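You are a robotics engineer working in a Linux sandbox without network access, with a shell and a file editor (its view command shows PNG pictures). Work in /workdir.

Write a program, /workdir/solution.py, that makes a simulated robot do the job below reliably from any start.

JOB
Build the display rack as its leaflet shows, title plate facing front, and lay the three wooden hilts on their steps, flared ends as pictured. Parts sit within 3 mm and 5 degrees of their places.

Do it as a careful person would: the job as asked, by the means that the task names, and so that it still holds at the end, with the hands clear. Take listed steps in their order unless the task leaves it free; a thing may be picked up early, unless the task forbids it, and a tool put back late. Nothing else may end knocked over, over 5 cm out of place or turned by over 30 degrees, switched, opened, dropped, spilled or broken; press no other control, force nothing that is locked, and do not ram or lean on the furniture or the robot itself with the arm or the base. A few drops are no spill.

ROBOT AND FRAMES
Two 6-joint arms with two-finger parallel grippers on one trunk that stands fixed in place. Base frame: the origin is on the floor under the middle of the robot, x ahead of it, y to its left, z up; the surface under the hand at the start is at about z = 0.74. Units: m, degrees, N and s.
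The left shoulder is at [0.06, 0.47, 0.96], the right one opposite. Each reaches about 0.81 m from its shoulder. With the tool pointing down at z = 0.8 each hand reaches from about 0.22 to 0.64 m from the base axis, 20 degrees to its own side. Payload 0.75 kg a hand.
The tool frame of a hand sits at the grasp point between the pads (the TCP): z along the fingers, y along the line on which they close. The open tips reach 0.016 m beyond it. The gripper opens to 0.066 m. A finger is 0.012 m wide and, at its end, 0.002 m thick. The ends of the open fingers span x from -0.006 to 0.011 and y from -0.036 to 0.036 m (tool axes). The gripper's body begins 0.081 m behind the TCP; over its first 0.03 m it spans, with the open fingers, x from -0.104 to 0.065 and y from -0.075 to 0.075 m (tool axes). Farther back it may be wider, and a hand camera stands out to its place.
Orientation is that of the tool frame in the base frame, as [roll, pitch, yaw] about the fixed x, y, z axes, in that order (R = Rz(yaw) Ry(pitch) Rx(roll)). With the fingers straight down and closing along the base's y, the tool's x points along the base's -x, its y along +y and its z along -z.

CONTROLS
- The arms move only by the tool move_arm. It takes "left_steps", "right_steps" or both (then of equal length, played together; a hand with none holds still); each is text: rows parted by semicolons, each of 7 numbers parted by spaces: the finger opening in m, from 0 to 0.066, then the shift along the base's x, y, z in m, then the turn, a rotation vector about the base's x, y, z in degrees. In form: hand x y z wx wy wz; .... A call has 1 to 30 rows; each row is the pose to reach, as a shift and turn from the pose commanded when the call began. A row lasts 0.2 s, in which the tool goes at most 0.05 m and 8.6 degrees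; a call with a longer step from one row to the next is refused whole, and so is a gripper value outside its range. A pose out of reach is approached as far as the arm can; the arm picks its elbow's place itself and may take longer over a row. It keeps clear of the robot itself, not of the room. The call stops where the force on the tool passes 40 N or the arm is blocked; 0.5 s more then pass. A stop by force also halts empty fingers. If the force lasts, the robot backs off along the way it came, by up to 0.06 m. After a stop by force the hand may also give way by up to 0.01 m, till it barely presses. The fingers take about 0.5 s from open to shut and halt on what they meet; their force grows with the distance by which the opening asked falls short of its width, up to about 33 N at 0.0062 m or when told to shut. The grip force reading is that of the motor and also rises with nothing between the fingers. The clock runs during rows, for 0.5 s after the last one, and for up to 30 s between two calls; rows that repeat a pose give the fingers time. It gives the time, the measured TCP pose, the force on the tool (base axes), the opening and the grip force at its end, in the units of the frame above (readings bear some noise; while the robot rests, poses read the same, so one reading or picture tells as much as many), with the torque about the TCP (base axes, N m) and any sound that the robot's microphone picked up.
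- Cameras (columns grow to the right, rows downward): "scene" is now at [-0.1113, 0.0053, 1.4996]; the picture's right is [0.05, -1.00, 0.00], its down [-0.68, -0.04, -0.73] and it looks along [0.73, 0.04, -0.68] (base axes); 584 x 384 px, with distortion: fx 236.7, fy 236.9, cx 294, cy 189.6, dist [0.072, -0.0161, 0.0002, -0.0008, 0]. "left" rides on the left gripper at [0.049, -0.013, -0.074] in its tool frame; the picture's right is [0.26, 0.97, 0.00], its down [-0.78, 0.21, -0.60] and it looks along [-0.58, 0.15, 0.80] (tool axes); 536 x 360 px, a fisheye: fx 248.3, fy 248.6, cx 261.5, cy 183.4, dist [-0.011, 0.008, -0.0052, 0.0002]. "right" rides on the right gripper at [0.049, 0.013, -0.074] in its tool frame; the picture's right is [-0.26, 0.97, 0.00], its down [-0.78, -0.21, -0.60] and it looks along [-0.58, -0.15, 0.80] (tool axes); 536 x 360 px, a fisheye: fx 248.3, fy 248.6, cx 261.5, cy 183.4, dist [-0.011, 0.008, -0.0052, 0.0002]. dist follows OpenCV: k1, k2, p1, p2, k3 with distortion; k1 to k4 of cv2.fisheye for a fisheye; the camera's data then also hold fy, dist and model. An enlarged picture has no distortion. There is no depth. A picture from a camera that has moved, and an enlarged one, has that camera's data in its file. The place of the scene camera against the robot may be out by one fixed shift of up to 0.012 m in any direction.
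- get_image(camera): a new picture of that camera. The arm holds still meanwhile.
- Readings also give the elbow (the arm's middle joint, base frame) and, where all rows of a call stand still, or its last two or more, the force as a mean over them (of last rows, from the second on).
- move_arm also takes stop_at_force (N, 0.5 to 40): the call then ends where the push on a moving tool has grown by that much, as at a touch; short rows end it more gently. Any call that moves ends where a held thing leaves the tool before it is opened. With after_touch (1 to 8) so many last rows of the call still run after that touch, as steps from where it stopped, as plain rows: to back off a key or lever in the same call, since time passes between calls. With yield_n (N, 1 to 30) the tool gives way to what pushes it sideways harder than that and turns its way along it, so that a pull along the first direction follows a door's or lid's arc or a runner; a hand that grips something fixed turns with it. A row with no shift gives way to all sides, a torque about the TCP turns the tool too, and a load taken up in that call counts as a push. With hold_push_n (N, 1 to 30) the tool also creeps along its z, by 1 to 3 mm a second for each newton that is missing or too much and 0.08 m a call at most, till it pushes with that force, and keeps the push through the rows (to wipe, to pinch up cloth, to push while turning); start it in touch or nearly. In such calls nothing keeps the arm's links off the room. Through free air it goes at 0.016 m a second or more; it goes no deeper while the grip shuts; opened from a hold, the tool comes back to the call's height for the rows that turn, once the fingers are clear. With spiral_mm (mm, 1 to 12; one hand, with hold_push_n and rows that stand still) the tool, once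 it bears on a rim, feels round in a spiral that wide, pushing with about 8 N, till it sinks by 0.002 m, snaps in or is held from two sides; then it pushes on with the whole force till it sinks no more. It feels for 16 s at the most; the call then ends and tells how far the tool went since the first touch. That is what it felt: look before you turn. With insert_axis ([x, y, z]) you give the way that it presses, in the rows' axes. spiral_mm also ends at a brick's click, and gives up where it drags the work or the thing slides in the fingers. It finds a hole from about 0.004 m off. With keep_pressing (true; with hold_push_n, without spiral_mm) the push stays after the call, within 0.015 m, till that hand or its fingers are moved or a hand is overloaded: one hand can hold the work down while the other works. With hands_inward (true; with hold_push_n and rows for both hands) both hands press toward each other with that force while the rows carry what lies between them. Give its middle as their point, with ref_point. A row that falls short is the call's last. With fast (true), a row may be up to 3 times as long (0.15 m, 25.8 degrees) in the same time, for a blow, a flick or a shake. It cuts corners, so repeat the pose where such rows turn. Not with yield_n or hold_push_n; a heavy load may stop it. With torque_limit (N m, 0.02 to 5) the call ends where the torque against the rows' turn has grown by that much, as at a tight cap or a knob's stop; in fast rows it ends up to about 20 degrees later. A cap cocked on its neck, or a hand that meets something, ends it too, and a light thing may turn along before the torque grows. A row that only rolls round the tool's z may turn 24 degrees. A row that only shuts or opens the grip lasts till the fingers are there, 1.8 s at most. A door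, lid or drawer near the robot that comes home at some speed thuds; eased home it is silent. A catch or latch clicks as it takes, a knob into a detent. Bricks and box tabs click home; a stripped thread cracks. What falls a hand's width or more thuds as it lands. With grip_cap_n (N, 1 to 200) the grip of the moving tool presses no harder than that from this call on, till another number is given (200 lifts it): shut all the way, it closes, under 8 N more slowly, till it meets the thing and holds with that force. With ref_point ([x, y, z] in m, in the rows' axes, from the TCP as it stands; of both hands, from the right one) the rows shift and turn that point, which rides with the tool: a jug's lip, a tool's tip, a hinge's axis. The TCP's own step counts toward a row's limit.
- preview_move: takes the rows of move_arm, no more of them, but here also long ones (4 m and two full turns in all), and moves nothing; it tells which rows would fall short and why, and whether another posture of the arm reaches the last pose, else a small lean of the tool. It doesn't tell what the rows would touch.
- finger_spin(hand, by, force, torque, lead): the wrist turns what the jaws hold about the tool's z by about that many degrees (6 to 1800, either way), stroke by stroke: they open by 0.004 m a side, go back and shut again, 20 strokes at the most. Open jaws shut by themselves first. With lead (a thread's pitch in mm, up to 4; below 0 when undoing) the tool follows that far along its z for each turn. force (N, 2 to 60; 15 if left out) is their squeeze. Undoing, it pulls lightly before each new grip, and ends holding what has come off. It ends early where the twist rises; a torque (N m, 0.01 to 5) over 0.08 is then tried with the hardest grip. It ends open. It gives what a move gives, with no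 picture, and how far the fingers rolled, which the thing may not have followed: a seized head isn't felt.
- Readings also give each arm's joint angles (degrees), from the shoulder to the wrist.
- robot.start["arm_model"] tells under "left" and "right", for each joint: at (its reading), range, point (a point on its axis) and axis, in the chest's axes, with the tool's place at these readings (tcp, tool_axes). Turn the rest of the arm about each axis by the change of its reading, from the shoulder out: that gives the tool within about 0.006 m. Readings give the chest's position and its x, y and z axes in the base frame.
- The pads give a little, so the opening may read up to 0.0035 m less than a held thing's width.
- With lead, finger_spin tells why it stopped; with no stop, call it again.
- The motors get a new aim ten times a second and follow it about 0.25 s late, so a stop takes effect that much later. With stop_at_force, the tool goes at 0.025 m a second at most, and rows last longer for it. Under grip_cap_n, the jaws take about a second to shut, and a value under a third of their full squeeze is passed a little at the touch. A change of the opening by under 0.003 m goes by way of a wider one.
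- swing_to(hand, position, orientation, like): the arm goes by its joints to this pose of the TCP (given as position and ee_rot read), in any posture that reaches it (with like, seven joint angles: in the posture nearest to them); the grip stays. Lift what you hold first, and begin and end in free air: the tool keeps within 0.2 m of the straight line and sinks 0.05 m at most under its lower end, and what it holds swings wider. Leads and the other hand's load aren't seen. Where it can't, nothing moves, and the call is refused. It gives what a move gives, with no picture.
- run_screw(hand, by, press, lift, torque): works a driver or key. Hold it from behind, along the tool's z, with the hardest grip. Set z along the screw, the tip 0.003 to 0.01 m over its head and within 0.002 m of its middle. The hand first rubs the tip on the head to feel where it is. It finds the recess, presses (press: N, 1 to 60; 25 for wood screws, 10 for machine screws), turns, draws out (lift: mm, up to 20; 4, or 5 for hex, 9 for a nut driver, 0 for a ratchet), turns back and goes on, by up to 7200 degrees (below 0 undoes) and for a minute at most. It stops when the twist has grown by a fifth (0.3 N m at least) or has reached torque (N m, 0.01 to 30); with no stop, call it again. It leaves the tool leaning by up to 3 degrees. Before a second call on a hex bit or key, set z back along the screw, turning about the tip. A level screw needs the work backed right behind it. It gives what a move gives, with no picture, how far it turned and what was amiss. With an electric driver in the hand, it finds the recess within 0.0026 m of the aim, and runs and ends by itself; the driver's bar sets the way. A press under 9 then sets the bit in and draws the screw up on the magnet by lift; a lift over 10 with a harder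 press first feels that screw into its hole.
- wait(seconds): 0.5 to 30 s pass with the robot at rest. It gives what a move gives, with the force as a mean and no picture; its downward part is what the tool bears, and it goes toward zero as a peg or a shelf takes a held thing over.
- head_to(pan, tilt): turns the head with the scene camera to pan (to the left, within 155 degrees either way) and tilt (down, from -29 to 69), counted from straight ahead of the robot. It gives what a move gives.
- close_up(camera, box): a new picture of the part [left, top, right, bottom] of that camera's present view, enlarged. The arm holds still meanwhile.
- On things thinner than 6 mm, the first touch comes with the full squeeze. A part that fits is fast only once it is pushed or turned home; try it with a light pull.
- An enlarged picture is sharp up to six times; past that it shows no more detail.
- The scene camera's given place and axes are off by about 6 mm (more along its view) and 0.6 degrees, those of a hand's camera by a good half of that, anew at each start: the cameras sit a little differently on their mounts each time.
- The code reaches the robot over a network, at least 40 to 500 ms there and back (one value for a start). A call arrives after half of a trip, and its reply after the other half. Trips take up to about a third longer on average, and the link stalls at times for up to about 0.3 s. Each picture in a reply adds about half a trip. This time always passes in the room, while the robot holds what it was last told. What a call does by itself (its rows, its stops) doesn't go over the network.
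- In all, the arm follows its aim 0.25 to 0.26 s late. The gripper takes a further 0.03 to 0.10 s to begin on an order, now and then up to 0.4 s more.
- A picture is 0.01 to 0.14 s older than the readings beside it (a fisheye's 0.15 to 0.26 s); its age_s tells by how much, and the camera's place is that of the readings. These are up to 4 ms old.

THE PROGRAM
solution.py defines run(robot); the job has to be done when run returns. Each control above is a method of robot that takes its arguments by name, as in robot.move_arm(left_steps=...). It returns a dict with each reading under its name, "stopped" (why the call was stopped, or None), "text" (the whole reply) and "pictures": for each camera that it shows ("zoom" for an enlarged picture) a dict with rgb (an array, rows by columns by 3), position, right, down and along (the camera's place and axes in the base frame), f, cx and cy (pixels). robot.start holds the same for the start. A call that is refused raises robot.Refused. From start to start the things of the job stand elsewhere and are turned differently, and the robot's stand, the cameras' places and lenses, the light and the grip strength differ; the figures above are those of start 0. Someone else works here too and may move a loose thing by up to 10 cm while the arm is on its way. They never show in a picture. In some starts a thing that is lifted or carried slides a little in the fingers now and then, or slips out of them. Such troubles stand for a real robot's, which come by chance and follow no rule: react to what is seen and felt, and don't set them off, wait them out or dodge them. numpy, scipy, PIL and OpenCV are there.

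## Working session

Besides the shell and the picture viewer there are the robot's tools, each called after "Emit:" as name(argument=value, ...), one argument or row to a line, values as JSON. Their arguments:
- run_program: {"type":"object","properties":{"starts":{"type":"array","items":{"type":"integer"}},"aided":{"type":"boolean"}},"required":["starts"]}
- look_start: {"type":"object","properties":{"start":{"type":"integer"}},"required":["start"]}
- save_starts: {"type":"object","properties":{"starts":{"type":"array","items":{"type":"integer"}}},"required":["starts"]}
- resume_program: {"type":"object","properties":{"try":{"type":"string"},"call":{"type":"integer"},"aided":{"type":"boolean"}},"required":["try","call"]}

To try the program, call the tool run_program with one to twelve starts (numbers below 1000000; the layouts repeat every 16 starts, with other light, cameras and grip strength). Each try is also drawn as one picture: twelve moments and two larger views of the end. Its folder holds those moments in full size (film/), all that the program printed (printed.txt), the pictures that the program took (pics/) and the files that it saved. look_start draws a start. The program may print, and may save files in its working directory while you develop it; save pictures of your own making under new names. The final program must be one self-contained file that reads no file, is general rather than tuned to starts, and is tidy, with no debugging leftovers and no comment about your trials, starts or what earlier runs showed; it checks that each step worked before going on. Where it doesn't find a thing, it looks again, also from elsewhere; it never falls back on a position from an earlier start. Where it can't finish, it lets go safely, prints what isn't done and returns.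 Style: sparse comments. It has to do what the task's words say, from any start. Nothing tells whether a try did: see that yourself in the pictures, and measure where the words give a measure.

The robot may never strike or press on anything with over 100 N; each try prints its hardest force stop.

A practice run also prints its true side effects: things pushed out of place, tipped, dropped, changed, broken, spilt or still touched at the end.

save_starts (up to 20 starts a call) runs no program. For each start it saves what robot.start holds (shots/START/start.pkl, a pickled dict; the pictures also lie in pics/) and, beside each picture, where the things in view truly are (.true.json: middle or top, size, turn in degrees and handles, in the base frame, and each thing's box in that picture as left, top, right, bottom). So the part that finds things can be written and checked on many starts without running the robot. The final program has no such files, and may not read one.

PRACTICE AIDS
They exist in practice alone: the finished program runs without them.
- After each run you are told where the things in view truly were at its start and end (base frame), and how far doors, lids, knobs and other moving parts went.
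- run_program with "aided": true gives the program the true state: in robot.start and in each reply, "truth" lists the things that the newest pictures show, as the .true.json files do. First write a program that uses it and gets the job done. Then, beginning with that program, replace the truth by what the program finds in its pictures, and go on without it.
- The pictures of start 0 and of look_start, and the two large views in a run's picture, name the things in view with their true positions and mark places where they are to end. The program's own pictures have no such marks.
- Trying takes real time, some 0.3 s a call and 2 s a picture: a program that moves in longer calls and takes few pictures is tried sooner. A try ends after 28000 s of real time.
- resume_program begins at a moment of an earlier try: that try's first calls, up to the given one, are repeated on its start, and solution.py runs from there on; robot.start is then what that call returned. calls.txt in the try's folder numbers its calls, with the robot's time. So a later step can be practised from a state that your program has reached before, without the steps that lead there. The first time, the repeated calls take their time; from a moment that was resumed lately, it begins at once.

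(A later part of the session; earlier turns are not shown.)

```bash
cd /workdir; cat src/i_job.py
```

```text
# ---------------------------------------------------------------- the job

SNUG, SLID = spread([1.2, 0.4, 1.2], [1.0, 3, 1.0]), spread([6, 0.6, 6], [2, 13, 2])


class Job:
    def __init__(self, robot):
        self.robot, self.bench = robot, Bench(robot)
        self.arms = {side: Arm(robot, side) for side in SIDES}
        self.goals = leaflet(self.bench.kinds, self.bench.plinth)

    # -- getting about

    def obstacles(self, arm):
        other = self.arms[-arm.side]
        things = [t for t in self.bench.things + [self.bench.room] if t is not arm.held]
        return Obstacles(solids_of([(t.world, t.shape) for t in things] + other.body(other.q)))

    def go(self, arm, T, opening=None):
        q = arm.solve(T, margin=0.0)
        if q is None:
            raise Trouble("the %s arm doesn't reach that far" % arm.name)
        arm.follow(arm.route(q, self.obstacles(arm), opening), opening=opening)

    def park(self, arm):
        if np.abs(arm.q - arm.rest).max() > 0.2:
            arm.follow(arm.route(arm.rest, self.obstacles(arm)))

    def move_by(self, arm, *shifts, **options):
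        """Takes the first of these shifts that the arm can make."""
        for shift in shifts:
            T = shifted(arm.tool.world, shift)
            if arm.line(T) is not None:
                return arm.glide(T, **options)

    def stand_off(self, arm, T, opening):
        """A pose behind a grasp from which the hand can look before it is near anything."""
        obstacles, poses = self.obstacles(arm), [backed(T, mm) for mm in (BACK_OFF, 60, 80, 100, 30)]
        poses = [P for P in poses if arm.line(P, T) is not None] or [T]
        return max(poses, key=lambda P: obstacles.clearance(arm.hand(P, opening), 15 * MM))

    def withdraw(self, arm):
        back = -arm.tool.world[:3, 2]
        self.move_by(arm, back * BACK_OFF * MM, back * 25 * MM, 30 * MM * EZ, touching=True)

    # -- seeing

    def silhouette(self, *arms):
        return [Frame(T, shape=shape, grow=2 * MM) for arm in arms
                for T, shape in arm.hand(arm.tool.world, arm.width) + arm.limbs(arm.q)]

    def look(self, arm, parts=(), goal=None):
        """Fits the camera and the parts within their priors. At a goal the head looks too, and the hosts may stir."""
        bench, views, free = self.bench, [], list(parts)
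        things, blockers = bench.things, bench.things + [bench.room]
        fixed = [t for t in things if t not in parts]
        if goal:
            views.append(bench.close_up(goal.focus, self.silhouette(*self.arms.values())))
            free += [bench.head] + [host.expect(host.play) for host in goal.hosts]
        view = arm.picture()
        view.bystanders = arm.fingers + self.silhouette(self.arms[-arm.side])
        doubt, located = arm.doubt, False
        for arm.doubt in (doubt, 9 * doubt):
            arm.predict()
            fit = Fit([view], fixed, blockers, [arm.camera])
            if np.sqrt(np.diag(arm.expected)[:3].max()) > 1.5 * MM:
                fit.search()
            quality, count = fit.refine().quality()
            located = quality > 0.45
            if located or count < 150:
                break
        if not located:
            arm.doubt = doubt
            arm.predict()
        views = [view] + views
        for part in parts:
            Fit(views, [part], blockers, [part]).search(3, 800)
        fit = Fit(views, things, blockers, [arm.camera] + free if located else free).refine()
        if located:
            arm.learn()
        for view in views:
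            bench.balance([view])
        for part in parts:
            part.rate(fit)
        return fit

    def look_at_held(self, arm, goal=None):
        part = arm.held
        start, found = part.T, []
        for sigma in (SNUG, SLID):
            part.expect(carried(sigma, inv(arm.tool.T @ pose(TIP * MM)) @ start), start)
            if found:
                part.rate(Fit(views, [part], self.bench.things + [self.bench.room], [part]).search(4, 3000).refine())
            else:
                views = self.look(arm, [part], goal).views
            found.append((part.merit - 0.05 * len(found), part.T))
            if part.merit > 0.62:
                break
        part.merit, part.T = max(found, key=lambda f: f[0])

    def survey(self, kinds, **options):
        for arm in self.arms.values():
            self.park(arm)
        views = self.bench.photograph(self.silhouette(*self.arms.values()))
        self.bench.hunt(kinds, views, **options)
        return views

    def get_bearings(self):
        for arm in self.arms.values():
            arm.follow([arm.rest])
        base = self.bench.find_kit()
        for arm in self.arms.values():
            arm.base = base
            arm.place(arm.q)
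        self.survey(self.bench.kinds)
        for arm in self.arms.values():
            for x, y, yaw, tilt in ((-0.12, 0.2, 0, 5), (-0.06, 0.26, 80, 20), (-0.1, 0.13, -80, -20)):
                T = pose([x, y * arm.side, 0.2], rot(EZ, yaw * arm.side) @ rot(EY, -tilt) @ DOWN)
                if arm.solve(T) is not None:
                    self.go(arm, T)
                    view = self.look(arm).views[0]
                    if arm.mount_quality < 0.85:
                        arm.calibrate(view)
            self.park(arm)

    def search(self, kind):
        """Looks for a part: from the head, then from above with the hands."""
        bench = self.bench
        views = self.survey([kind])
        if not bench.loose(kind):
            bench.hunt([kind], views, thorough=True, enough=0.55)
        spots = sorted(grid((-0.26, -0.5), (0.24, 0.52), 0.17), key=lambda p: np.linalg.norm(p[:2] - kind.last_seen[:2]))
        for spot in spots:
            if bench.loose(kind):
                return
            for arm in sorted(self.arms.values(), key=lambda a: -a.side * spot[1]):
                T = self.vantage(arm, spot)
                if T is not None:
                    self.park(self.arms[-arm.side])
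                    self.go(arm, T, WIDEST)
                    bench.hunt([kind], self.look(arm).views, spot[:2] + [[-0.11], [0.11]], thorough=True, enough=0.55)
                    break
        if not bench.loose(kind):
            raise Trouble("no %s is to be found" % kind.name)

    def vantage(self, arm, spot, distance=0.25):
        """A pose of the tool from which the camera looks down on the spot."""
        options, obstacles = [], self.obstacles(arm)
        for yaw, lean in itertools.product(range(0, 360, 30), (-40, -20, 0, 20)):
            R = rot(EZ, yaw) @ rot(EX, 180 + lean)
            T = pose(spot, R) @ pose(-distance * unit([0, -0.25, 1])) @ arm.tool.T
            options.append((0.3 * strain(arm, T) + ((lean + 14) / 25) ** 2, T))

        def exact(low, T, _):
            return (low if obstacles.clearance(arm.body(arm.solve(T, margin=0.02), WIDEST)) > 25 * MM else NEVER), T

        return cheapest(options, exact)[1]

    def sight(self, arm, part):
        """Whether a loose part still lies as it did. If not, the view is searched for it."""
        bench, before = self.bench, part.world
        part.loosen(spread(2.5, 3))
        views = self.look(arm, [part]).views
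        if part.merit < 0.6:
            bench.parts.remove(part)
            again = bench.examine(part.kind, before, views, TUMBLED)
            count = len(bench.parts)
            bench.hunt([part.kind], views, part.centre[:2] + [[-0.12], [0.12]], thorough=True,
                       enough=max(0.5, part.merit + 0.04, again.merit + 0.02))
            if any(np.linalg.norm(p.centre - part.centre) < part.kind.radius for p in bench.parts[count:]):
                return False
            if again.merit > part.merit + 0.03:
                part.T, part.merit = again.T, again.merit
            if part.merit < 0.45 or not bench.missing(part.kind):
                bench.refuted.append(part)
                return False
            bench.parts.append(part)
        distance, turn = gap(before @ pose(part.kind.centre), part.world @ pose(part.kind.centre))
        return distance < 8 * MM and turn < 10

    # -- taking and giving

    def close_on(self, arm, part, grasp):
        for back in (9, 3, 0):
            arm.glide(backed(part.world @ grasp.T, back), rest=back == 0)
        T = part.world @ grasp.T
        arm.grip(0)
        if not EMPTY < arm.width or abs(arm.width - grasp.width + 1) > 5:
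            part.misses.append(T)
            arm.grip(grasp.opening)
            self.withdraw(arm)
            raise Trouble("the %s wasn't caught" % part.name)
        between_fingers = inv(arm.tool.world) @ T
        part.parent, part.T = arm.camera, arm.tool.T @ pose(between_fingers[:3, 3] * [1, 0, 1]) @ inv(grasp.T)
        arm.held = part

    def pick(self, arm, part, grasp, goal):
        engaged = goal.engaged(part)
        self.park(self.arms[-arm.side])
        part.kind.last_seen = part.centre
        self.go(arm, self.stand_off(arm, part.world @ grasp.T, grasp.opening), grasp.opening)
        if not self.sight(arm, part):
            return
        arm.glide(backed(part.world @ grasp.T, 20))
        self.look(arm, [part.loosen(spread(1, 1))])
        self.close_on(arm, part, grasp)
        if not engaged:
            self.move_by(arm, 22 * MM * EZ, 12 * MM * EZ, speed=0.25, touching=True)
            self.move_by(arm, 50 * MM * EZ, 25 * MM * EZ)
        self.look_at_held(arm, goal if engaged else None)

    def let_go(self, arm, by=10):
        part, arm.held = arm.held, None
        if part.parent is arm.camera:
            part.attach(None)
        arm.relax()
        arm.grip(min(arm.width + by, WIDEST))
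        self.withdraw(arm)

    def hand_over(self, giver, X, grasp):
        taker, part = self.arms[-giver.side], giver.held
        self.park(taker)
        self.go(giver, giver.tool_for(X))
        self.look_at_held(giver)
        self.go(taker, self.stand_off(taker, part.world @ grasp.T, grasp.opening), grasp.opening)
        for back in (20, None):
            self.look(taker, [part.loosen(spread(1.5, 1))])
            if back:
                taker.glide(backed(part.world @ grasp.T, back))
        self.close_on(taker, part, grasp)
        self.let_go(giver, 14)
        self.park(giver)
        self.look_at_held(taker)

    def put_down(self, arm, goal):
        """Lays what the hand holds on a free spot, turned much as it is needed, to be found and taken anew."""
        part, kind, obstacles = arm.held, arm.held.kind, self.obstacles(arm)
        shoulder, options = apply(arm.base, arm.chain.shoulder), []
        for down, yaw in itertools.product(kind.downs[:2], range(0, 360, 30)):
            down = min((part.world[:3, :3] @ S[:3, :3] @ unit(down) for S in kind.turns), key=lambda d: d[2])
            R = align(down, -EZ) @ part.world[:3, :3]
            rest = kind.resting(rot(EZ, yaw + np.degrees(np.arctan2(R[0, 1], R[1, 1]))) @ R)
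            turn = min(gap(rest @ S, goal.world)[1] for S in kind.turns) / 30 + between(down, -EZ) / 60
            for spot in grid((-0.17, -0.43), (0.3, 0.41), 0.04):
                X = shifted(rest, spot + 3 * MM * EZ)
                far = (np.linalg.norm((spot - shoulder)[:2]) - 0.44) / 0.08
                if abs(far) < 3 and obstacles.clearance([(shifted(X, 7 * MM * EZ), kind.shape)], 5 * MM, 4 * MM) > 4 * MM:
                    options.append((turn + far ** 2 + strain(arm, arm.tool_for(X)) + strain(arm, arm.tool_for(shifted(X, 0.05 * EZ))), X))

        def exact(cost, X, _):
            body = arm.hand(arm.tool_for(X), arm.width + 10) + [(shifted(X, 7 * MM * EZ), part.shape)]
            return cost + 3 * tight(obstacles, body), X

        X = cheapest(options, exact, most=300)[1]
        if X is not None:
            self.go(arm, arm.tool_for(shifted(X, 0.05 * EZ)))
            arm.glide(arm.tool_for(shifted(X, -3 * MM * EZ)), 0.25, touching=True)
        self.let_go(arm)
        self.bench.parts.remove(part)
        part.kind.last_seen = part.centre

    # -- setting in

    def slant(self, arm, goal):
        """A sideways drift for the approach that keeps the big joints turning one way and the part clear."""
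        q, obstacles = arm.solve(arm.tool_for(goal.before(0)), margin=0.0), self.obstacles(arm)
        if q is None:
            raise Trouble("the %s arm doesn't reach the place" % arm.name)
        rates = np.linalg.inv(arm.motion(q, apply(goal.before(0), goal.nose)))[:3, :3]

        def worth(u):
            margin = np.abs(rates @ (goal.way - u)) / np.linalg.norm(np.cross(rates, goal.way), axis=1)
            X = goal.before(14, 14 * MM * u)
            room = obstacles.clearance([(X, goal.kind.shape)] + arm.hand(arm.tool_for(X), arm.width), 5 * MM)
            return min(margin.min(), 0.2) + 0.08 * room / MM

        return max((0.22 * rot(goal.way, a) @ EX for a in range(0, 360, 30)), key=worth)

    def enter(self, arm, goal):
        """Brings the nose into the hole, stirring it where it bears on the rim."""
        part, way = arm.held, goal.way
        across = unit(np.cross(way, np.cross(EX, way)))
        u = self.slant(arm, goal) * goal.leaves
        for attempt in range(9):
            aim = rot(way, 137.5 * attempt) @ across * 0.75 * np.sqrt(max(attempt - 1, 0))

            def stop(mm):
                return goal.before(mm, (aim + u * max(mm - 1, 0)) * MM)

            def lag():
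                return (due - apply(part.world, goal.nose)) @ way / MM

            arm.glide(arm.tool_for(stop(goal.lead_in)), touching=True)
            arm.glide(arm.tool_for(stop(7.5)), 0.15, rest=1, touching=not goal.leaves)
            self.look_at_held(arm, goal)
            if part.merit < 0.35:
                raise Trouble("the %s can't be seen in the fingers" % part.name)
            nose = apply(part.world, goal.nose)
            if gap(part.world, stop(7.5))[1] > goal.skew:
                continue
            for stage in ([4.5], [2]):
                targets = [apply(stop(mm), goal.nose) for mm in stage]
                due = arm.inch(nose, targets if goal.leaves else [nose + way * (way @ (targets[0] - nose))], way)
                nose = due + 0.55 * (apply(part.world, goal.nose) - due)
            if np.linalg.norm(np.cross(nose - targets[0], way)) > goal.catch:
                continue
            aside = (nose - targets[0]) * (not goal.leaves)
            for stage in goal.probes:
                nose = due = arm.inch(nose, [apply(stop(mm), goal.nose) + aside for mm in stage], way)
                if lag() > goal.give:
                    ring = [rot(way, 60 * k) @ across * goal.catch * min(0.5 + k / 12, 1) for k in range(13)] + [0.0]
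                    arm.stir([goal.before(0, r) @ inv(goal.before(0)) for r in ring])
                if lag() > goal.give:
                    break
            else:
                return
        raise Trouble("the %s doesn't go in" % part.name)

    def press_home(self, arm, goal):
        for push in (4, 6, 8):
            self.move_by(arm, goal.way * (goal.error(arm.held.world)[0] + push) * MM, speed=0.1, touching=True)
            arm.relax()
            self.look_at_held(arm, goal)
            if goal.error(arm.held.world)[0] < 1.5:
                return True
        return False

    def slide_home(self, arm, goal):
        """Keeps the fingers on the line through the windows. Where the rail binds, it eases off and tries higher."""
        part, way, binds, fresh = arm.held, goal.way, 0, 0
        for _ in range(30):
            if fresh <= 0 or goal.error(part.world)[0] < 8:
                self.look_at_held(arm, goal)
                fresh = 3
            short = goal.error(part.world)[0]
            if abs(short) < goal.tolerance:
                return True
            local = apply(inv(part.world), apply(arm.tool.world, TIP * MM)) * EX
            held, line = apply(part.world, local), apply(goal.world, local) - way * short * MM
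            step = way * np.clip(short, -12, 12) * MM
            target = held + 0.6 * (line + EZ * (0, 2, -1, 3.5)[binds] * MM - held)
            due = arm.inch(held, [target + step * s for s in (0.5, 1)], way)
            fresh -= 1
            if (due - apply(part.world, local)) @ unit(step) > 4 * MM:
                binds, fresh = binds + 1, 0
                arm.relax()
                self.move_by(arm, -3 * MM * unit(step), speed=0.15, touching=True)
                if binds > 3:
                    break
        raise Trouble("the rail binds")

    def push_home(self, goal, part):
        """Pushes the rail along with shut fingertips: held fast, it would bind between the two windows."""
        sign, extra = np.sign(goal.short(part)), 0.0
        way = goal.way * sign

        def end():
            return goal.ends(part)[int(sign < 0)]

        def touching(point):
            return pose(point - R @ tip, R)

        arm, R, tip = Planner(self.bench, self.arms, goal).prod(end(), way, abs(goal.short(part)))
        self.park(self.arms[-arm.side])
        self.go(arm, touching(end() - 20 * MM * way), 0)
        self.look(arm, [part.loosen(spread(1, 0.5))], goal)
        arm.glide(touching(end() - 6 * MM * way))
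        self.look(arm, [part.loosen(spread(1, 0.5))], goal)
        for _ in range(12):
            rest = sign * goal.short(part)
            if rest < 0.5 * MM or goal.stage([part]) is not goal:
                break
            step = min(rest - 2.5 * MM, 12 * MM) if rest > 5 * MM else rest - 0.2 * MM
            target = end() + way * (step + extra)
            arm.glide(touching(target - 2 * MM * way), 0.12, touching=True)
            if rest < 5 * MM:
                for share in (0.6, 1):
                    point = apply(arm.tool.world, tip)
                    arm.inch(point, [point + share * way * (way @ (target - point))], way)
            reached = apply(arm.tool.world, tip)
            part.T = shifted(part.T, way * max(way @ (reached - end()) - extra, 0))
            arm.glide(touching(reached - 5 * MM * way), 0.15, touching=True)
            self.look(arm, [part.loosen(spread([0.5, 2, 0.5], 0.4))], goal)
            extra = np.clip(way @ (reached - end()), -2 * MM, 3 * MM)
        self.withdraw(arm)

    def set_in(self, arm, goal):
        part = arm.held
        if not goal.engaged(part):
            self.go(arm, arm.tool_for(goal.before(35)) if arm.solve(arm.tool_for(goal.before(35))) is not None
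                    else arm.tool_for(goal.before(20)))
            self.look_at_held(arm, goal)
        for _ in range(3):
            if goal.error(part.world)[0] > goal.depth - 3:
                self.enter(arm, goal)
            if (self.press_home if goal.firm else self.slide_home)(arm, goal):
                break
            arm.glide(arm.tool_for(goal.before(8)), touching=True)
        else:
            raise Trouble("the %s jams" % part.name)
        self.let_go(arm)
        self.look(arm, [part.loosen(spread(1.2, 1.5))], goal)

    # -- the steps

    def advance(self, goal):
        """Does what comes next for this goal."""
        arm, parts = next((a for a in self.arms.values() if a.held), None), self.bench.loose(goal.kind)
        if isinstance(goal, Tie):
            part = parts[0]
            self.let_go(arm) if arm else self.push_home(goal, part)
        elif arm is None:
            arm, part, grasp = Planner(self.bench, self.arms, goal).fetch(parts)
            return self.pick(arm, part, grasp, goal)
        else:
            part = arm.held
            if not goal.engaged(part) and not self.ready(arm, goal):
                return
            self.park(self.arms[-arm.side])
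            self.set_in(arm, goal)
        if part.merit < 0.4:
            self.bench.parts.remove(part)
        elif goal.met(part):
            goal.book(part)

    def ready(self, arm, goal):
        """Whether the grasp will do for the goal. If not, the part changes hands or is laid down."""
        part, planner = arm.held, Planner(self.bench, self.arms, goal)
        grasp = Grasp(inv(part.world) @ arm.tool.world, arm.width + 1)
        plan = planner.onward(arm, grasp, 1)[1]
        plan = planner.onward(arm, grasp, 2)[1] if plan is None else plan
        if plan is None:
            self.put_down(arm, goal)
        elif isinstance(plan, tuple):
            self.hand_over(arm, *plan)
        else:
            part.T = part.T @ inv(plan)
            return True

    def recover(self, goal, give_up):
        """Forgets a part that has slipped out. Giving up, the hand parts with what it holds."""
        for arm in self.arms.values():
            if arm.held and arm.width < EMPTY:
                arm.held.kind.last_seen = arm.held.centre
                self.bench.parts.remove(arm.held)
                arm.held = None
                arm.grip(30)
            if arm.held and give_up:
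                self.let_go(arm) if goal.engaged(arm.held) else self.put_down(arm, goal)

    def achieve(self, goal):
        troubles, shaken = 0, False
        for _ in range(25):
            try:
                if shaken:
                    self.recover(goal, troubles % 2 == 0)
                    shaken = False
                if not self.bench.loose(goal.kind):
                    self.search(goal.kind)
                self.advance(goal.stage(self.bench.loose(goal.kind)))
                if goal.part:
                    return
            except Trouble as trouble:
                print("%s: %s" % (goal.name, trouble))
                troubles, shaken = troubles + 1, True
                if troubles > 6:
                    break
        raise Trouble("the %s isn't in place" % goal.name)

    def work(self):
        self.get_bearings()
        for goal in self.goals:
            self.achieve(goal)

    def retire(self):
        """Lays down whatever is still held and takes the hands away."""
        for goal in [g for g in self.goals if g.part is None][:1] * 2:
            with contextlib.suppress(Trouble):
                self.recover(goal, True)
        for arm in self.arms.values():
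            with contextlib.suppress(Trouble):
                if arm.held:
                    self.let_go(arm)
                self.park(arm)


def run(robot):
    job = Job(robot)
    try:
        job.work()
        print("The rack is built.")
    except Trouble as trouble:
        print("Stopped, since %s. Not done: %s." % (trouble, ", ".join(g.name for g in job.goals if g.part is None)))
    job.retire()
```

```bash
cd /workdir; cat src/f_kinds.py src/g_find.py
```

```text
# ---------------------------------------------------------------- sorts of parts

class Grasp:
    """The tool's pose in a part's frame."""

    def __init__(self, T, width, cost=0.0):
        self.T, self.width, self.cost = T, width, cost
        self.opening = min(width + 14, WIDEST)

    def turned(self, S):
        return Grasp(S @ self.T, self.width, self.cost)


def backed(T, mm):
    return T @ at(0, 0, -mm)


class Kind:
    """How a part looks, how it can lie and where it can be pinched.

    colour: brightness range, redness and greenness, as logarithms against the mat.
    turns: the rotations that leave it the same. downs: directions that can point down at rest.
    pinches: point, closing axis, width, how far the tips pass the point, and cost.
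    """

    def __init__(self, name, count, shape, colour, turns, downs, pinches, homes=()):
        self.name, self.count, self.shape, self.colour = name, count, shape, colour
        self.downs, self.pinches, self.homes = downs, pinches, homes
        self.turns = [pose(R=R) for R in turns]
        self.centre = (shape.points.min(0) + shape.points.max(0)) / 2
        self.radius = np.linalg.norm(shape.points - self.centre, axis=1).max()
        self.pitch = np.clip(self.radius / 25, 1.4 * MM, 3 * MM)
        self.last_seen = np.array([0, 0.35, 0])

    def grasps(self):
        found, own, turns = [], Obstacles(self.shape.solids), np.array(self.turns)
        for (point, axis, width, depth, cost), flip, k in itertools.product(self.pinches, SIDES, range(24)):
            z = rot(axis, 15 * k) @ np.roll(axis, 1)
            T = pose(np.array(point) * MM, np.c_[np.cross(flip * axis, z), flip * axis, z]) @ at(-TIP[0], 0, depth - TIP[2])
            grasp = Grasp(T, width, cost)
            hand = fingers_at(T, width + 2) + fingers_at(backed(T, 12), grasp.opening) + [(T, PALM_SHAPES[1])]
            twins = turns @ T
            if not any(np.abs(twins - g.T).max((1, 2)).min() < 1e-4 for g in found) and own.clearance(hand, MM, 0) > 0:
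                found.append(grasp)
        return found

    def resting(self, R):
        return pose(-(R @ self.centre) * [1, 1, 0] - EZ * (self.shape.points @ R[2]).min(), R)

    def rests(self, downs):
        """Poses on the plane z = 0, turned in steps that the edge search can bridge."""
        poses = []
        for down in map(unit, downs):
            period = 360 / sum(np.allclose(S[:3, :3] @ down, down) for S in self.turns)
            count = int(np.ceil(np.radians(period) * self.radius / (3.2 * self.pitch))) if period > 20 else 1
            R = align(down, -EZ) if down[2] < 0.99 else rot(EX, 180)
            poses += [self.resting(rot(EZ, period * k / count) @ R) for k in range(count)]
        return poses

    def leanings(self):
        """More directions that may point down where the part leans on something."""
        if self.radius > 0.05:
            return [unit(d) + 0.17 * e for d in self.downs for e in (EX, -EX, EZ, -EZ) if abs(unit(d) @ e) < 0.5]
        z, turn = 1 - (np.arange(70) + 0.5) / 35, np.arange(70) * 2.39996
        found = list(map(unit, self.downs))
        for d in np.c_[np.sqrt(1 - z * z) * np.cos(turn), np.sqrt(1 - z * z) * np.sin(turn), z]:
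            if min(between(S[:3, :3] @ d, other) for other in found for S in self.turns) > 15:
                found.append(d)
        return found[len(self.downs):]

    def likeness(self, rgb, mat):
        """From 0 to 1: how like this part's colour each pixel is."""
        r, g, b = np.moveaxis(np.log((rgb + 6) / (np.float32(mat) + 6)), -1, 0)
        low, high, red, green = self.colour
        light = (r + g + b) / 3
        off = ((light - np.clip(light, low, high)) / 0.2) ** 2 + ((r - b - red) / 0.26) ** 2
        return np.exp(-0.5 * (off + ((g - (r + b) / 2 - green) / 0.14) ** 2) ** 2)


def sorts():
    def about(axis, count):
        return [rot(axis, 360 * k / count) for k in range(count)]

    def hilt(colour, look, x):
        return Kind(colour + " hilt", 1, hilt_shape(), look, about(EZ, 24), [(1, 0, -0.02)],
                    [((0, 0, -3), EY, 33, 9, 0)], [at(x, -310, 22) @ pose(R=rot(EX, 90 * s)) for s in SIDES])

    black = (-2.5, -0.75, -0.42, -0.04)
    upright = Kind("upright", 2, upright_shape(), (-0.25, 0.7, -0.04, 0.02), about(EZ, 1), [-EZ, EY, -EY],
                   [((8, 0, 38), EY, 19, 4, 0), ((-15, 0, 25), EY, 19, 4, 0.8), ((42, 0, 70), EY, 19, 4, 1.2),
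                    ((-50, 0, 15), EY, 19, 4, 3.0), ((55, 0, 20), EY, 19, 4, 2.0),
                    ((50, 0, 72), EX, 50, 4, 3.0), ((-52, 0, 15), EZ, 30, 4, 3.0)],
                   [at(57.5, y, 16) for y in (215, 285)])
    rail = Kind("rail", 1, rail_shape(), (-0.4, 0.4, 0.33, 0.02), about(EZ, 2) + [rot(EX, 180), rot(EY, 180)], [-EZ, EY],
                [((s, 0, 0), axis, width, 3, cost + (s / 90) ** 2) for s in (0, 28, 42, 60, 78, 104)
                 for axis, width, cost in ((EY, 24, 0), (EZ, 13.6, 0.5))], [at(112.5, -305, 16.8, 90)])
    peg = Kind("peg", 2, peg_shape(), black, about(EZ, 24), [-EZ, (1, 0, 0.09), EZ],
               [((0, 0, 53), EY, 14.8, 4, 0), ((0, 0, 36.5), EY, 11.3, 4, 0), ((0, 0, 22.5), EY, 20.8, 4, 0.6),
                ((0, 0, 10), EY, 7.2, 3, 0.8)])
    saddle = Kind("saddle", 6, saddle_shape(), black, about(EZ, 2), [-EZ, EY, EZ, EX, (0.684, 0, -0.73)],
                  [((0, 0, 4), EY, 16, 2, 0), ((14, 0, 7), EY, 16, 3, 0.4), ((0, 0, 10), EX, 42, 3, 0.4),
                   ((0, 0, -6), EY, 9, 2, 1.0)])
    plate = Kind("title plate", 1, plate_shape(), (-0.8, 0.7, 0.5, 0.2), about(EZ, 1), [EX, -EX],
                 [((0, 0, 20), EX, 2.9, 3, 0), ((0, 27, 19), EX, 2.9, 3, 1.0), ((0, -27, 19), EX, 2.9, 3, 1.0),
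                  ((0, 20, 15), EZ, 30, 0.7, 1.0), ((0, -20, 15), EZ, 30, 0.7, 1.0)], [at(-152.5, 0, 0.5)])
    return [upright, rail, peg, saddle, plate, hilt("cream", (0.15, 0.9, -0.12, 0.0), -47.5),
            hilt("red", (-0.8, 0.1, 0.6, -0.32), 27.5), hilt("brown", (-0.9, -0.25, 0.02, -0.09), -122.5)]


# ---------------------------------------------------------------- finding parts

class Overhead(View):
    """What one eye saw of a rectangle of the table, redrawn as if it looked straight down."""

    def __init__(self, views, low, high, pitch):
        self.eye, self.pitch = views[0].frame.world[:3, 3], pitch
        x, y = np.meshgrid(np.arange(low[0], high[0], pitch), np.arange(high[1], low[1], -pitch))
        P = np.dstack([x, y, 0 * x])
        rgb, seen = np.zeros(P.shape, np.float32), np.zeros(x.shape, np.uint8)
        for view in views:
            uv = view.project(P)
            here = view.inside(uv, 2)
            blur = round(0.3 * pitch * view.f[0] / self.eye[2], 1)
            rgb[here], seen[here] = lookup(view.smooth(blur * (blur > 0.5)), uv[here]), 1
        super().__init__(dict(rgb=rgb, f=self.eye[2] / pitch, cx=(self.eye[0] - low[0]) / pitch,
                              cy=(high[1] - self.eye[1]) / pitch), Frame(pose(self.eye, np.diag([1.0, -1, -1]))))
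        self.ground, self.seen = P, cv2.erode(seen, np.ones((5, 5), np.uint8))

    def showing(self, things):
        """A mask that leaves out what these things cover."""
        P = self.ground[1::3, 1::3]
        covered = hidden(self.eye, P.reshape(-1, 3), things).reshape(P.shape[:2]).astype(np.uint8)
        return 1 - cv2.dilate(cv2.resize(covered, tuple(self.size), interpolation=cv2.INTER_NEAREST), np.ones((3, 3), np.uint8))

    def prepare(self, likeness):
        """Edge strength near each pixel for 16 directions, first of either sign and then darker inside."""
        self.alike = cv2.dilate(likeness.astype(np.float32), np.ones((5, 5), np.uint8)) * self.seen
        level = np.log(self.image + 12)
        gx, gy = (cv2.Sobel(level, cv2.CV_32F, i, 1 - i, scale=1 / 8) for i in (1, 0))
        xx, xy, yy = ((a * b).mean(-1) for a, b in ((gx, gx), (gx, gy), (gy, gy)))
        maps = np.zeros((2, 16) + self.seen.shape, np.float32)
        for k in range(16):
            c, s = np.float32([np.cos(k * np.pi / 8), np.sin(k * np.pi / 8)])
            along = c * c * xx + 2 * c * s * xy + s * s * yy
            edge = along / (along + 5 * (xx + yy - along) + 0.04 ** 2) * self.alike
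            for signed, e in enumerate((edge, edge * ((c * gx + s * gy).sum(-1) > 0))):
                maps[signed, k] = cv2.GaussianBlur(e, (0, 0), 0.9)
        self.maps = maps.ravel()
        return self

    def scores(self, shape, T, reach, spacing):
        """How well the edges of a shape fit at each shift of up to so many pixels."""
        thing = Frame(T, shape=shape)
        m = Marks(self, thing, [thing], spacing)
        steps, (w, h) = np.arange(-reach, reach + 1), self.size
        if len(m) < 8:
            return np.zeros((len(steps), len(steps)))
        turn = np.rint(np.arctan2(m.normal[:, 1], m.normal[:, 0]) * 8 / np.pi).astype(int) % 16
        index = (turn + 16 * (m.sign != 0)) * w * h + np.rint(m.uv).astype(int) @ [1, w]
        found = self.maps.take(index[:, None] + (steps[:, None] * w + steps).ravel(), mode="clip")
        return (m.weight @ found / (m.weight.sum() + 2)).reshape(len(steps), -1)

    def proposals(self, kind, poses, spots, reach):
        """Scores and poses of the best fits round each spot, the best first."""
        out, n = [], int(reach / self.pitch) + 1
        for spot in spots:
            u, v = np.rint(self.project(spot)).astype(int)
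            if self.alike[max(v - n, 0):v + n, max(u - n, 0):u + n].sum() * self.pitch ** 2 < 0.3 * kind.radius ** 2:
                continue
            starts = [shifted(T, spot) for T in poses]
            all_scores = np.array([self.scores(kind.shape, T, n, kind.radius / self.pitch / 4) for T in starts])
            for _ in range(6):
                k, i, j = np.unravel_index(all_scores.argmax(), all_scores.shape)
                scale = self.pitch * (1 - apply(starts[k], kind.centre)[2] / self.eye[2])
                out.append((all_scores[k, i, j], shifted(starts[k], np.array([j - n, n - i, 0]) * scale)))
                all_scores[:, max(i - 3, 0):i + 4, max(j - 3, 0):j + 4] = 0
        return sorted(out, key=lambda p: -p[0])


def grid(low, high, step):
    x, y = (np.linspace(a, b, 1 + max(1, int(np.ceil((b - a) / step)))) for a, b in zip(low[:2], high[:2]))
    return np.array([(a, b, 0) for a in (x[1:] + x[:-1]) / 2 for b in (y[1:] + y[:-1]) / 2])


FLAT, TUMBLED = spread([2, 2, 0.4], [0.4, 0.4, 5]), spread(5, 7)
AREA = np.array([[-0.27, -0.56], [0.3, 0.54]])


class Part(Frame):
    def __init__(self, kind, T, sigma):
        super().__init__(T, None, kind.shape, kind.name)
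        self.kind, self.placed, self.merit, self.misses = kind, False, 0.0, []
        self.loosen(sigma)

    @property
    def centre(self):
        return apply(self.world, self.kind.centre)

    def loosen(self, sigma):
        """A prior about the part's middle, in the kit's axes."""
        return self.expect(carried(sigma, shifted(self.world, -self.centre)))

    def rate(self, fit):
        """The merit, from 0 to 1, tells how well the edges and the colour bear the pose out."""
        marks, self.merit = [m for m in fit.marks if m.thing is self], 0.0
        if marks:
            quality, count = fit.quality(self)
            whole = sum(len(Marks(m.view, self, [self])) for m in marks)
            alike = np.concatenate([np.max([self.kind.likeness(lookup(m.view.image, m.uv + k * MM * m.scale[:, None] * m.normal),
                                                               m.view.mat) for k in (-2, 2)], axis=0) for m in marks])
            self.merit = quality * min(1, 2.5 * count / max(whole, 1), 2.0 * alike.mean(), count / 25)
        return self.merit


class Bench:
    """What is known of the things on the table, in the kit's frame."""

    def __init__(self, robot):
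        self.robot, self.kinds = robot, sorts()
        self.mat, self.room = Frame(shape=mat_shape()), Frame(shape=room_shape())
        self.plinth = Frame(shape=plinth_shape())
        self.plinth.play = spread([0.4, 0.4, 0.02], [0.01, 0.01, 0.1])
        self.parts, self.refuted, self.head, self.whole = [], [], None, None

    @property
    def things(self):
        return [self.mat, self.plinth] + self.parts

    def loose(self, kind):
        return [p for p in self.parts if p.kind is kind and not p.placed]

    def missing(self, kind):
        return kind.count - sum(p.kind is kind for p in self.parts)

    def balance(self, views):
        """Notes the mat's colour in views from one eye."""
        P = grid((-0.17, -0.42), (0.29, 0.41), 0.02) + EZ * MM
        P = P[~hidden(views[0].frame.world[:3, 3], P, self.things + [self.room] + views[0].bystanders)]
        seen = np.vstack([lookup(v.image, uv)[v.inside(uv)] for v in views for uv in [v.project(P)]])
        for view in views:
            view.mat = np.median(seen if len(seen) > 10 else view.image.reshape(-1, 3), axis=0)

    def zooms(self, view, P):
        """Enlarged pictures from the head that cover these points."""
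        uv = view.project(P)
        uv = uv[view.inside(uv)]
        tile, low, high = view.size * 0.58 * view.f[0] / view.size[0], uv.min(0), uv.max(0)
        counts = np.maximum(np.ceil(((high - low) / tile - 0.1) / 0.9), 1).astype(int)
        last = np.clip(high - tile, 0, view.size - tile)
        corners = map(np.array, itertools.product(*map(np.linspace, np.minimum(low, last), last, counts)))
        boxes = [np.r_[c, c + tile].astype(int).tolist() for c in corners if ((uv >= c) & (uv < c + tile)).all(1).sum() > 3]
        return [View(self.robot.close_up(camera="scene", box=box)["pictures"]["zoom"], view.frame) for box in boxes]

    def close_up(self, point, bystanders):
        """The sharpest picture from the head round this point."""
        tile = self.whole.size / 5.5
        corner = np.clip(self.whole.project(point) - tile / 2, 0, self.whole.size - tile)
        reply = self.robot.close_up(camera="scene", box=np.r_[corner, corner + tile].astype(int).tolist())
        view = View(reply["pictures"]["zoom"], self.head.expect(spread(0.5, 0.04)))
        view.bystanders = bystanders
        return view

    def find_kit(self):
        """Fixes the kit's frame. Returns the pose of the robot's base in it."""
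        kit = Shape(0)
        kit.rows, kit.solids = self.mat.shape.rows[:8] + self.plinth.shape.rows, self.plinth.shape.solids
        kit = Kind("kit", 1, kit, None, [], [], [])
        for pan, tilt in ((0, 47), (0, 40), (15, 52), (-15, 52)):
            self.robot.head_to(pan=pan, tilt=tilt)
            picture = self.robot.get_image(camera="scene")["pictures"]["scene"]
            guess = shifted(camera_pose(picture), [-0.5, 0, -0.752])
            self.head = Frame(guess)
            self.whole = View(picture, self.head)
            plan = Overhead([self.whole], (-0.55, -0.75), (0.6, 0.75), 0.004)
            plan.prepare(plan.seen)
            poses = [at(0, 0, 0, yaw) for yaw in np.arange(-12, 13, 2)]
            for _, T in plan.proposals(kit, poses, grid((-0.21, -0.21), (0.21, 0.21), 0.14), 0.072)[:8]:
                self.head.T = inv(T) @ guess
                self.head.expect(np.diag(spread(6, 0.6) ** 2) + carried(spread([4, 4, 2], [0.2, 0.2, 1.5]), self.head.T))
                if Fit([self.whole], self.things, self.things, [self.head]).search().refine().quality()[0] > 0.42:
                    return self.head.T @ inv(camera_pose(picture))
        raise Trouble("the plinth is nowhere to be seen")

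    def photograph(self, bystanders):
        views = self.zooms(self.whole, grid(*AREA, 0.04))
        for view in views:
            view.bystanders = bystanders
        self.head.expect(4 * self.head.cov + np.diag(spread(0.5, 0.05) ** 2))
        Fit(views, self.things, self.things + [self.room], [self.head]).search(2).refine()
        self.balance(views)
        return views

    def supported(self, kind, T, eye):
        """The pose moved along the line of sight onto the plinth, the mat or the table."""
        centre = apply(T, kind.centre)
        for level, thing in ((PLINTH_TOP, self.plinth), (0.0, self.mat), (TABLE, None)):
            move = (centre - eye) * level * MM / (centre[2] - eye[2])
            if thing is None or thing.shape.solids[0].distance((centre + move) * [1, 1, 0] - EZ * MM * np.sign(0.5 - level)) < 0:
                return shifted(T, move)

    def examine(self, kind, T, views, sigma):
        part = Part(kind, T, sigma)
        part.rate(Fit(views, [part], self.things + [self.room, part], [part]).search(2, 400).refine((2.0, 0.9)))
        return part

    def overlaps(self, part):
        others = Obstacles(solids_of((p.world, p.shape) for p in self.parts + [self.plinth]))
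        twin = any(np.linalg.norm(p.centre - part.centre) < 12 * MM for p in self.parts)
        return twin or others.clearance([(part.world, part.shape)], 0.0) < -3 * MM

    def candidates(self, kind, views, area, downs, sigma):
        """Fitted guesses at parts of this kind in the area that lie with one of these sides down."""
        border = kind.radius + 0.06
        plan = Overhead(views, area[0] - border, area[1] + border, kind.pitch)
        known = [p for p in self.parts if p.kind.colour == kind.colour] + views[0].bystanders
        plan.prepare(kind.likeness(plan.image, views[0].mat) * plan.showing(known))
        step = np.clip(0.16 * plan.eye[2], 0.05, 0.12)
        proposals = plan.proposals(kind, kind.rests(downs), grid(*area, step), step / 2)
        found, tried = [], []
        for score, T in proposals:
            T = self.supported(kind, T, plan.eye)
            centre = apply(T, kind.centre)
            rivals = sum(np.linalg.norm(centre - c) < 0.6 * kind.radius for c in tried)
            if score > max(0.22, 0.55 * proposals[0][0]) and rivals < 3 + len(downs) // 3 and len(tried) < 14 + 5 * self.missing(kind):
                tried.append(centre)
                found.append(self.examine(kind, T, views, sigma))
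        return found

    def hunt(self, kinds, views, area=AREA, thorough=False, enough=0.6):
        """Adds the missing parts of these kinds, and those that could be taken for them, that the views show."""
        kinds = [k for k in self.kinds if any(k.colour == other.colour for other in kinds)]
        self.adopt([self.examine(k, T, views, spread([1, 1, 0.4], [0.4, 0.4, 1]))
                    for k in kinds if self.missing(k) for T in k.homes], max(enough, 0.6))
        found = []
        for kind in filter(self.missing, kinds):
            found += self.candidates(kind, views, area, kind.downs if thorough else kind.downs[:2], FLAT)
        self.adopt(found, max(enough, 0.7) if thorough else enough)
        for kind in filter(self.missing, kinds) if thorough else ():
            found += self.candidates(kind, views, area, kind.downs + kind.leanings(), TUMBLED)
        self.adopt(found, enough)

    def adopt(self, found, enough):
        for part in sorted(found, key=lambda p: -p.merit):
            doubted = sum(p.kind is part.kind and np.linalg.norm(p.centre - part.centre) < 15 * MM for p in self.refuted)
            if part.merit > enough + 0.1 * doubted and self.missing(part.kind) and not self.overlaps(part):
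                self.parts.append(part)
```

```bash
cd /workdir; cat src/c_kin.py src/d_parts.py
```

```text
# ---------------------------------------------------------------- kinematics

JOINTS = [0, 1, 3, 4, 5, 6]
UPPER_ARM, FOREARM, HAND = np.array([0.05955, 0, 0.3]), 0.3, 0.1997


def rz(a):
    c, s = np.cos(a), np.sin(a)
    return np.array([[c, -s, 0], [s, c, 0], [0, 0, 1]])


def ry(a):
    c, s = np.cos(a), np.sin(a)
    return np.array([[c, 0, s], [0, 1, 0], [-s, 0, c]])


class Chain:
    """One arm; joint angles in radians, without the dummy third joint."""

    def __init__(self, model, chest):
        self.shoulder = np.array(chest) + model["point"][1]
        self.way = np.sign(model["axis"][0][2])
        self.low, self.high = np.radians(np.array(model["range"])[JOINTS]).T

    def links(self, q):
        base = rz(self.way * q[0])
        upper, fore = base @ ry(q[1]), base @ ry(q[1] + q[2])
        elbow = self.shoulder + upper @ UPPER_ARM
        wrist = elbow + fore[:, 2] * FOREARM
        rolled = fore @ rz(self.way * q[3])
        tool = rolled @ ry(q[4]) @ rz(self.way * q[5])
        axes = np.array([self.way * EZ, base[:, 1], base[:, 1], self.way * fore[:, 2], rolled[:, 1],
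                         self.way * tool[:, 2]])
        points = np.array([self.shoulder, self.shoulder, elbow, wrist, wrist, wrist])
        return pose(wrist + tool[:, 2] * HAND, tool), axes, points

    def fk(self, q):
        return self.links(q)[0]

    def jacobian(self, q):
        """Motion of the tool in its own axes by the joints."""
        T, axes, points = self.links(q)
        return np.vstack([(np.cross(axes, T[:3, 3] - points) @ T[:3, :3]).T, (axes @ T[:3, :3]).T])

    def solutions(self, T, margin=0.0):
        d = T[:3, 3] - T[:3, 2] * HAND - self.shoulder
        upper, reach = np.linalg.norm(UPPER_ARM), np.linalg.norm(d)
        c = (reach ** 2 - upper ** 2 - FOREARM ** 2) / (2 * upper * FOREARM)
        if abs(c) > 1:
            return []
        bend, crank = np.arccos(c), np.arctan2(UPPER_ARM[0], UPPER_ARM[2])
        waist = np.arctan2(d[1], d[0])
        lean = np.arctan2(np.hypot(d[0], d[1]), d[2]) - np.arctan2(FOREARM * np.sin(bend), upper + FOREARM * c)
        M = (rz(waist) @ ry(lean + bend)).T @ T[:3, :3]
        found = []
        for s in (1, -1):
            q = np.array([self.way * waist, lean - crank, bend + crank, self.way * np.arctan2(s * M[1, 2], s * M[0, 2]),
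                          s * np.arccos(np.clip(M[2, 2], -1, 1)), self.way * np.arctan2(s * M[2, 1], -s * M[2, 0])])
            if (q > self.low + margin).all() and (q < self.high - margin).all():
                found.append(q)
        return found

    def from_reading(self, angles, T):
        """The joint angles, sharpened by the finer reading of the tool's place."""
        q = np.radians(np.array(angles)[JOINTS])
        w = np.r_[np.full(3, 1 / (0.1 * MM)), np.full(3, 1 / np.radians(0.1))]
        A = np.vstack([self.jacobian(q) * w[:, None], np.eye(6) / np.radians(0.1)])
        return q + np.linalg.lstsq(A, np.r_[offset(self.fk(q), T) * w, np.zeros(6)], rcond=None)[0]


def read_pose(reply, side):
    return pose(reply[side + "_position"], Rotation.from_euler("xyz", reply[side + "_ee_rot"], degrees=True).as_matrix())


# ---------------------------------------------------------------- the kit, in mm from the middle of the plinth's place

TABLE, PLINTH_TOP = -12.0, 19.0
SLOT_X, SLOT_Y, PLATE_X = 12.5, 70.0, -82.5
STEPS = [(-50.0, 30.0), (0.0, 60.0), (50.0, 90.0)]
WINDOW_X, WINDOW_Z, RAIL_HOLE = 47.0, 46.0, 91.0
HILT_REST, PLATE_DEPTH = 25.0, 8.0
SIDES = (-1, 1)


def mat_shape():
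    s = Shape().box((-177.3, 342), (-439.5, 419.4), (TABLE, 0), 0.5, weight=0.3)
    for i, j in itertools.product(SIDES, SIDES):
        for x, y in ((106, 120), (67.5, 158.5)):
            s.turned([(0, 7.5), (11, 7.5), (11, 0)], i * x, j * y, creases=(1,))

    def holder(x, y, length, width, height):
        return s.box((x - length / 2, x + length / 2), (y - width / 2, y + width / 2), (0, height), 0.6)

    for x, y in itertools.product((-137.5, -65.5), (210, 275, 340)):
        holder(x, y, 36.5, 25.5, 12).slot(x, y, 12, 21, 10)
    for x in (12.5, 92.5):
        holder(x, 355, 24.7, 24.7, 20.6).bore(x, 355, 20.6, 4.5)
    for y in (215, 285):
        holder(57.5, y, 97.4, 29.2, 15.3)
    for y in (-245, -365):
        holder(112.5, y, 28, 8, 10)
    for x, y, i in itertools.product((-122.5, -47.5, 27.5), (-250, -370), SIDES):
        s.block((x + i * 11, x + i * 21), (y - 5, y + 5), (0, 13))
    return holder(-152.5, 0, 14.3, 91, 7.5)


def room_shape():
    s = Shape().block((-400, 900), (-1000, 1000), (-200, TABLE))
    s.block((-400, 900), (505, 1000), (TABLE, 70))
    return s.solid([(x, y, z) for x, z in ((148, 0), (250, 330), (330, 0)) for y in (-222, 163)])


def plinth_shape():
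    s = Shape(1).box((-97.3, 97.3), (-150, 150), (0, PLINTH_TOP), 1.0)
    for j in SIDES:
        s.slot(SLOT_X, j * SLOT_Y, PLINTH_TOP, 80.6, 12.6)
    return s.slot(PLATE_X, 0, PLINTH_TOP, 4.0, 81.2)


def tenon(s, half, width, depth):
    s.slab([(-half, -depth), (half, -depth), (half, 0), (-half, 0)], width, 0.4, skip=(2,))
    return s.block((-half, half), (-width, width), (-depth, 1))


def upright_shape():
    s = Shape().slab([(-75, 0), (75, 0), (75, 89.8), (25, 89.8), (25, 59.9), (-25, 59.9), (-25, 30), (-75, 30)], 9.5, 0.5)
    for x, z in STEPS:
        s.block((x - 25, 75), (-9.5, 9.5), (0, z)).slot(x, 0, z, 20.5, 9.4)
    for j in SIDES:
        s.rim([[WINDOW_X + i * 12.4, j * 9.5, WINDOW_Z + k * 7.3] for i, k in ((-1, -1), (1, -1), (1, 1), (-1, 1))], j * EY)
    return tenon(s, 40, 6, 15)


def saddle_shape():
    outline = [(-21, 0), (21, 0), (21, 20.2), (16.4, 20.2), (0, 3.9), (-16.4, 20.2), (-21, 20.2)]
    s = Shape(1).slab(outline, 8, 0.5)
    for i in SIDES:
        s.solid([(i * x, y, z) for x, z in outline[1:5] + [(0, 0)] for y in (-8, 8)])
    return tenon(s, 10, 4.5, 10.3)


def peg_shape():
    p = [(0, 0), (0, 3.6), (20.2, 3.6), (20.2, 10.4), (24.7, 10.4), (29.5, 5.65), (43.4, 5.65), (49, 7.4),
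         (58.4, 7.4), (60, 6.5), (60, 0)]
    return Shape(1).turned(p, creases=(4,), body=[p[:3], p[3:6], p[5:7], p[6:]])


def rail_shape():
    s = Shape().faceted([(i * (114 + d), j * (12 - d), k * (6.8 - d))
                         for i, j, k, d in itertools.product(SIDES, SIDES, SIDES, (0, 2))], 0.5)
    for i, up in itertools.product(SIDES, SIDES):
        s.bore(i * RAIL_HOLE, 0, up * 6.8, 4.05, up)
    return s


def plate_shape():
    return Shape().box((-1.45, 1.45), (-40, 40), (0, 30), 0.2, foot=1)


def hilt_shape():
    knob = [(-105, 0), (-105, 7.5), (-99, 14), (-95, 14), (-92, 13), (-88, 15), (-46, 15), (-42, 15), (-41, 15)]
    flare = [(33, 15), (34, 15), (38, 15), (83, 15), (86, 10), (92, 10), (97, 19), (105, 19), (105, 0)]
    s = Shape().turned(knob, creases=(6, 7)).turned(flare, creases=(1, 2), body=[flare[:5], flare[4:6], flare[5:]])
    return s.turned([(-41, 16.5), (33, 16.5)], outline=False)


# ---------------------------------------------------------------- the gripper, in mm in the tool's axes

WIDEST, TIP = 66.0, np.array([3.0, 0, 16.0])


def finger_shape(side):
    def face(x, z, back=0.0):
        return np.array([x, side * (0.1012 * (16 - z) - 0.22 + back), z])

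    inner, s = unit([0, -side, -0.1]), Shape(1)
    a, b, c = face(7.9, 16), face(-1.8, 16), face(1.9, -1.55)
    s.edge(b, face(-25.5, -50.4), inner, unit([-1, 0, 0.28])).edge(a, b, inner, EZ)
    s.edge(face(7.9, 16, 2), [14.4, side * 15.5, -15.4], unit([1, 0, 0.2]), unit([0, side, 0.45]))
    s.edge(c, face(-17, -54.4), inner, unit([1, 0, -0.3]), -1, 0.6, 1)
    s.edge(c, face(6.8, -26), inner, unit([-1, 0, -0.2]), -1, 0.6)
    blade = ((7.9, 16, 2), (-1.8, 16, 2), (18, -34, 20), (-20, -34, 20))
    root = ((18, -34, 20), (-20, -34, 20), (27, -45, 19), (-28, -48, 19), (27, -58, 18), (-28, -58, 18),
            (18, -72, 17), (-21, -72, 17))
    for piece in (blade, root):
        s.solid([face(x, z, k * back) for x, z, back in piece for k in (0, 1)])
    return s


def palm_shape(side):
    s = Shape().block((-26, 26), (-75, 75), (-102, -70)).block((-42, 30), (-25, 25), (-175, -80))
    s.solid([(x, y - side * 13, z) for x, z in ((26, -76), (49, -71), (63, -84), (49, -97), (26, -92)) for y in (-12, 12)])
    return s.solid([(x, y, z) for x, z in ((-41, -110), (-74, -106), (-111, -92), (-121, -117), (-84, -139), (-41, -136))
                    for y in (-25, 25)])


def nominal_mount(side):
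    return camera_pose(dict(position=[0.0485, -0.013 * side, -0.0742], right=[0.26 * side, 0.966, 0],
                            down=[-0.775, 0.207 * side, -0.6], along=[-0.58, 0.153 * side, 0.8]))


FINGER_SHAPES = {side: finger_shape(side) for side in SIDES}
PALM_SHAPES = {side: palm_shape(side) for side in SIDES}


def fingers_at(T, opening):
    return [(T @ at(0, s * opening / 2, 0), FINGER_SHAPES[s]) for s in SIDES]
```

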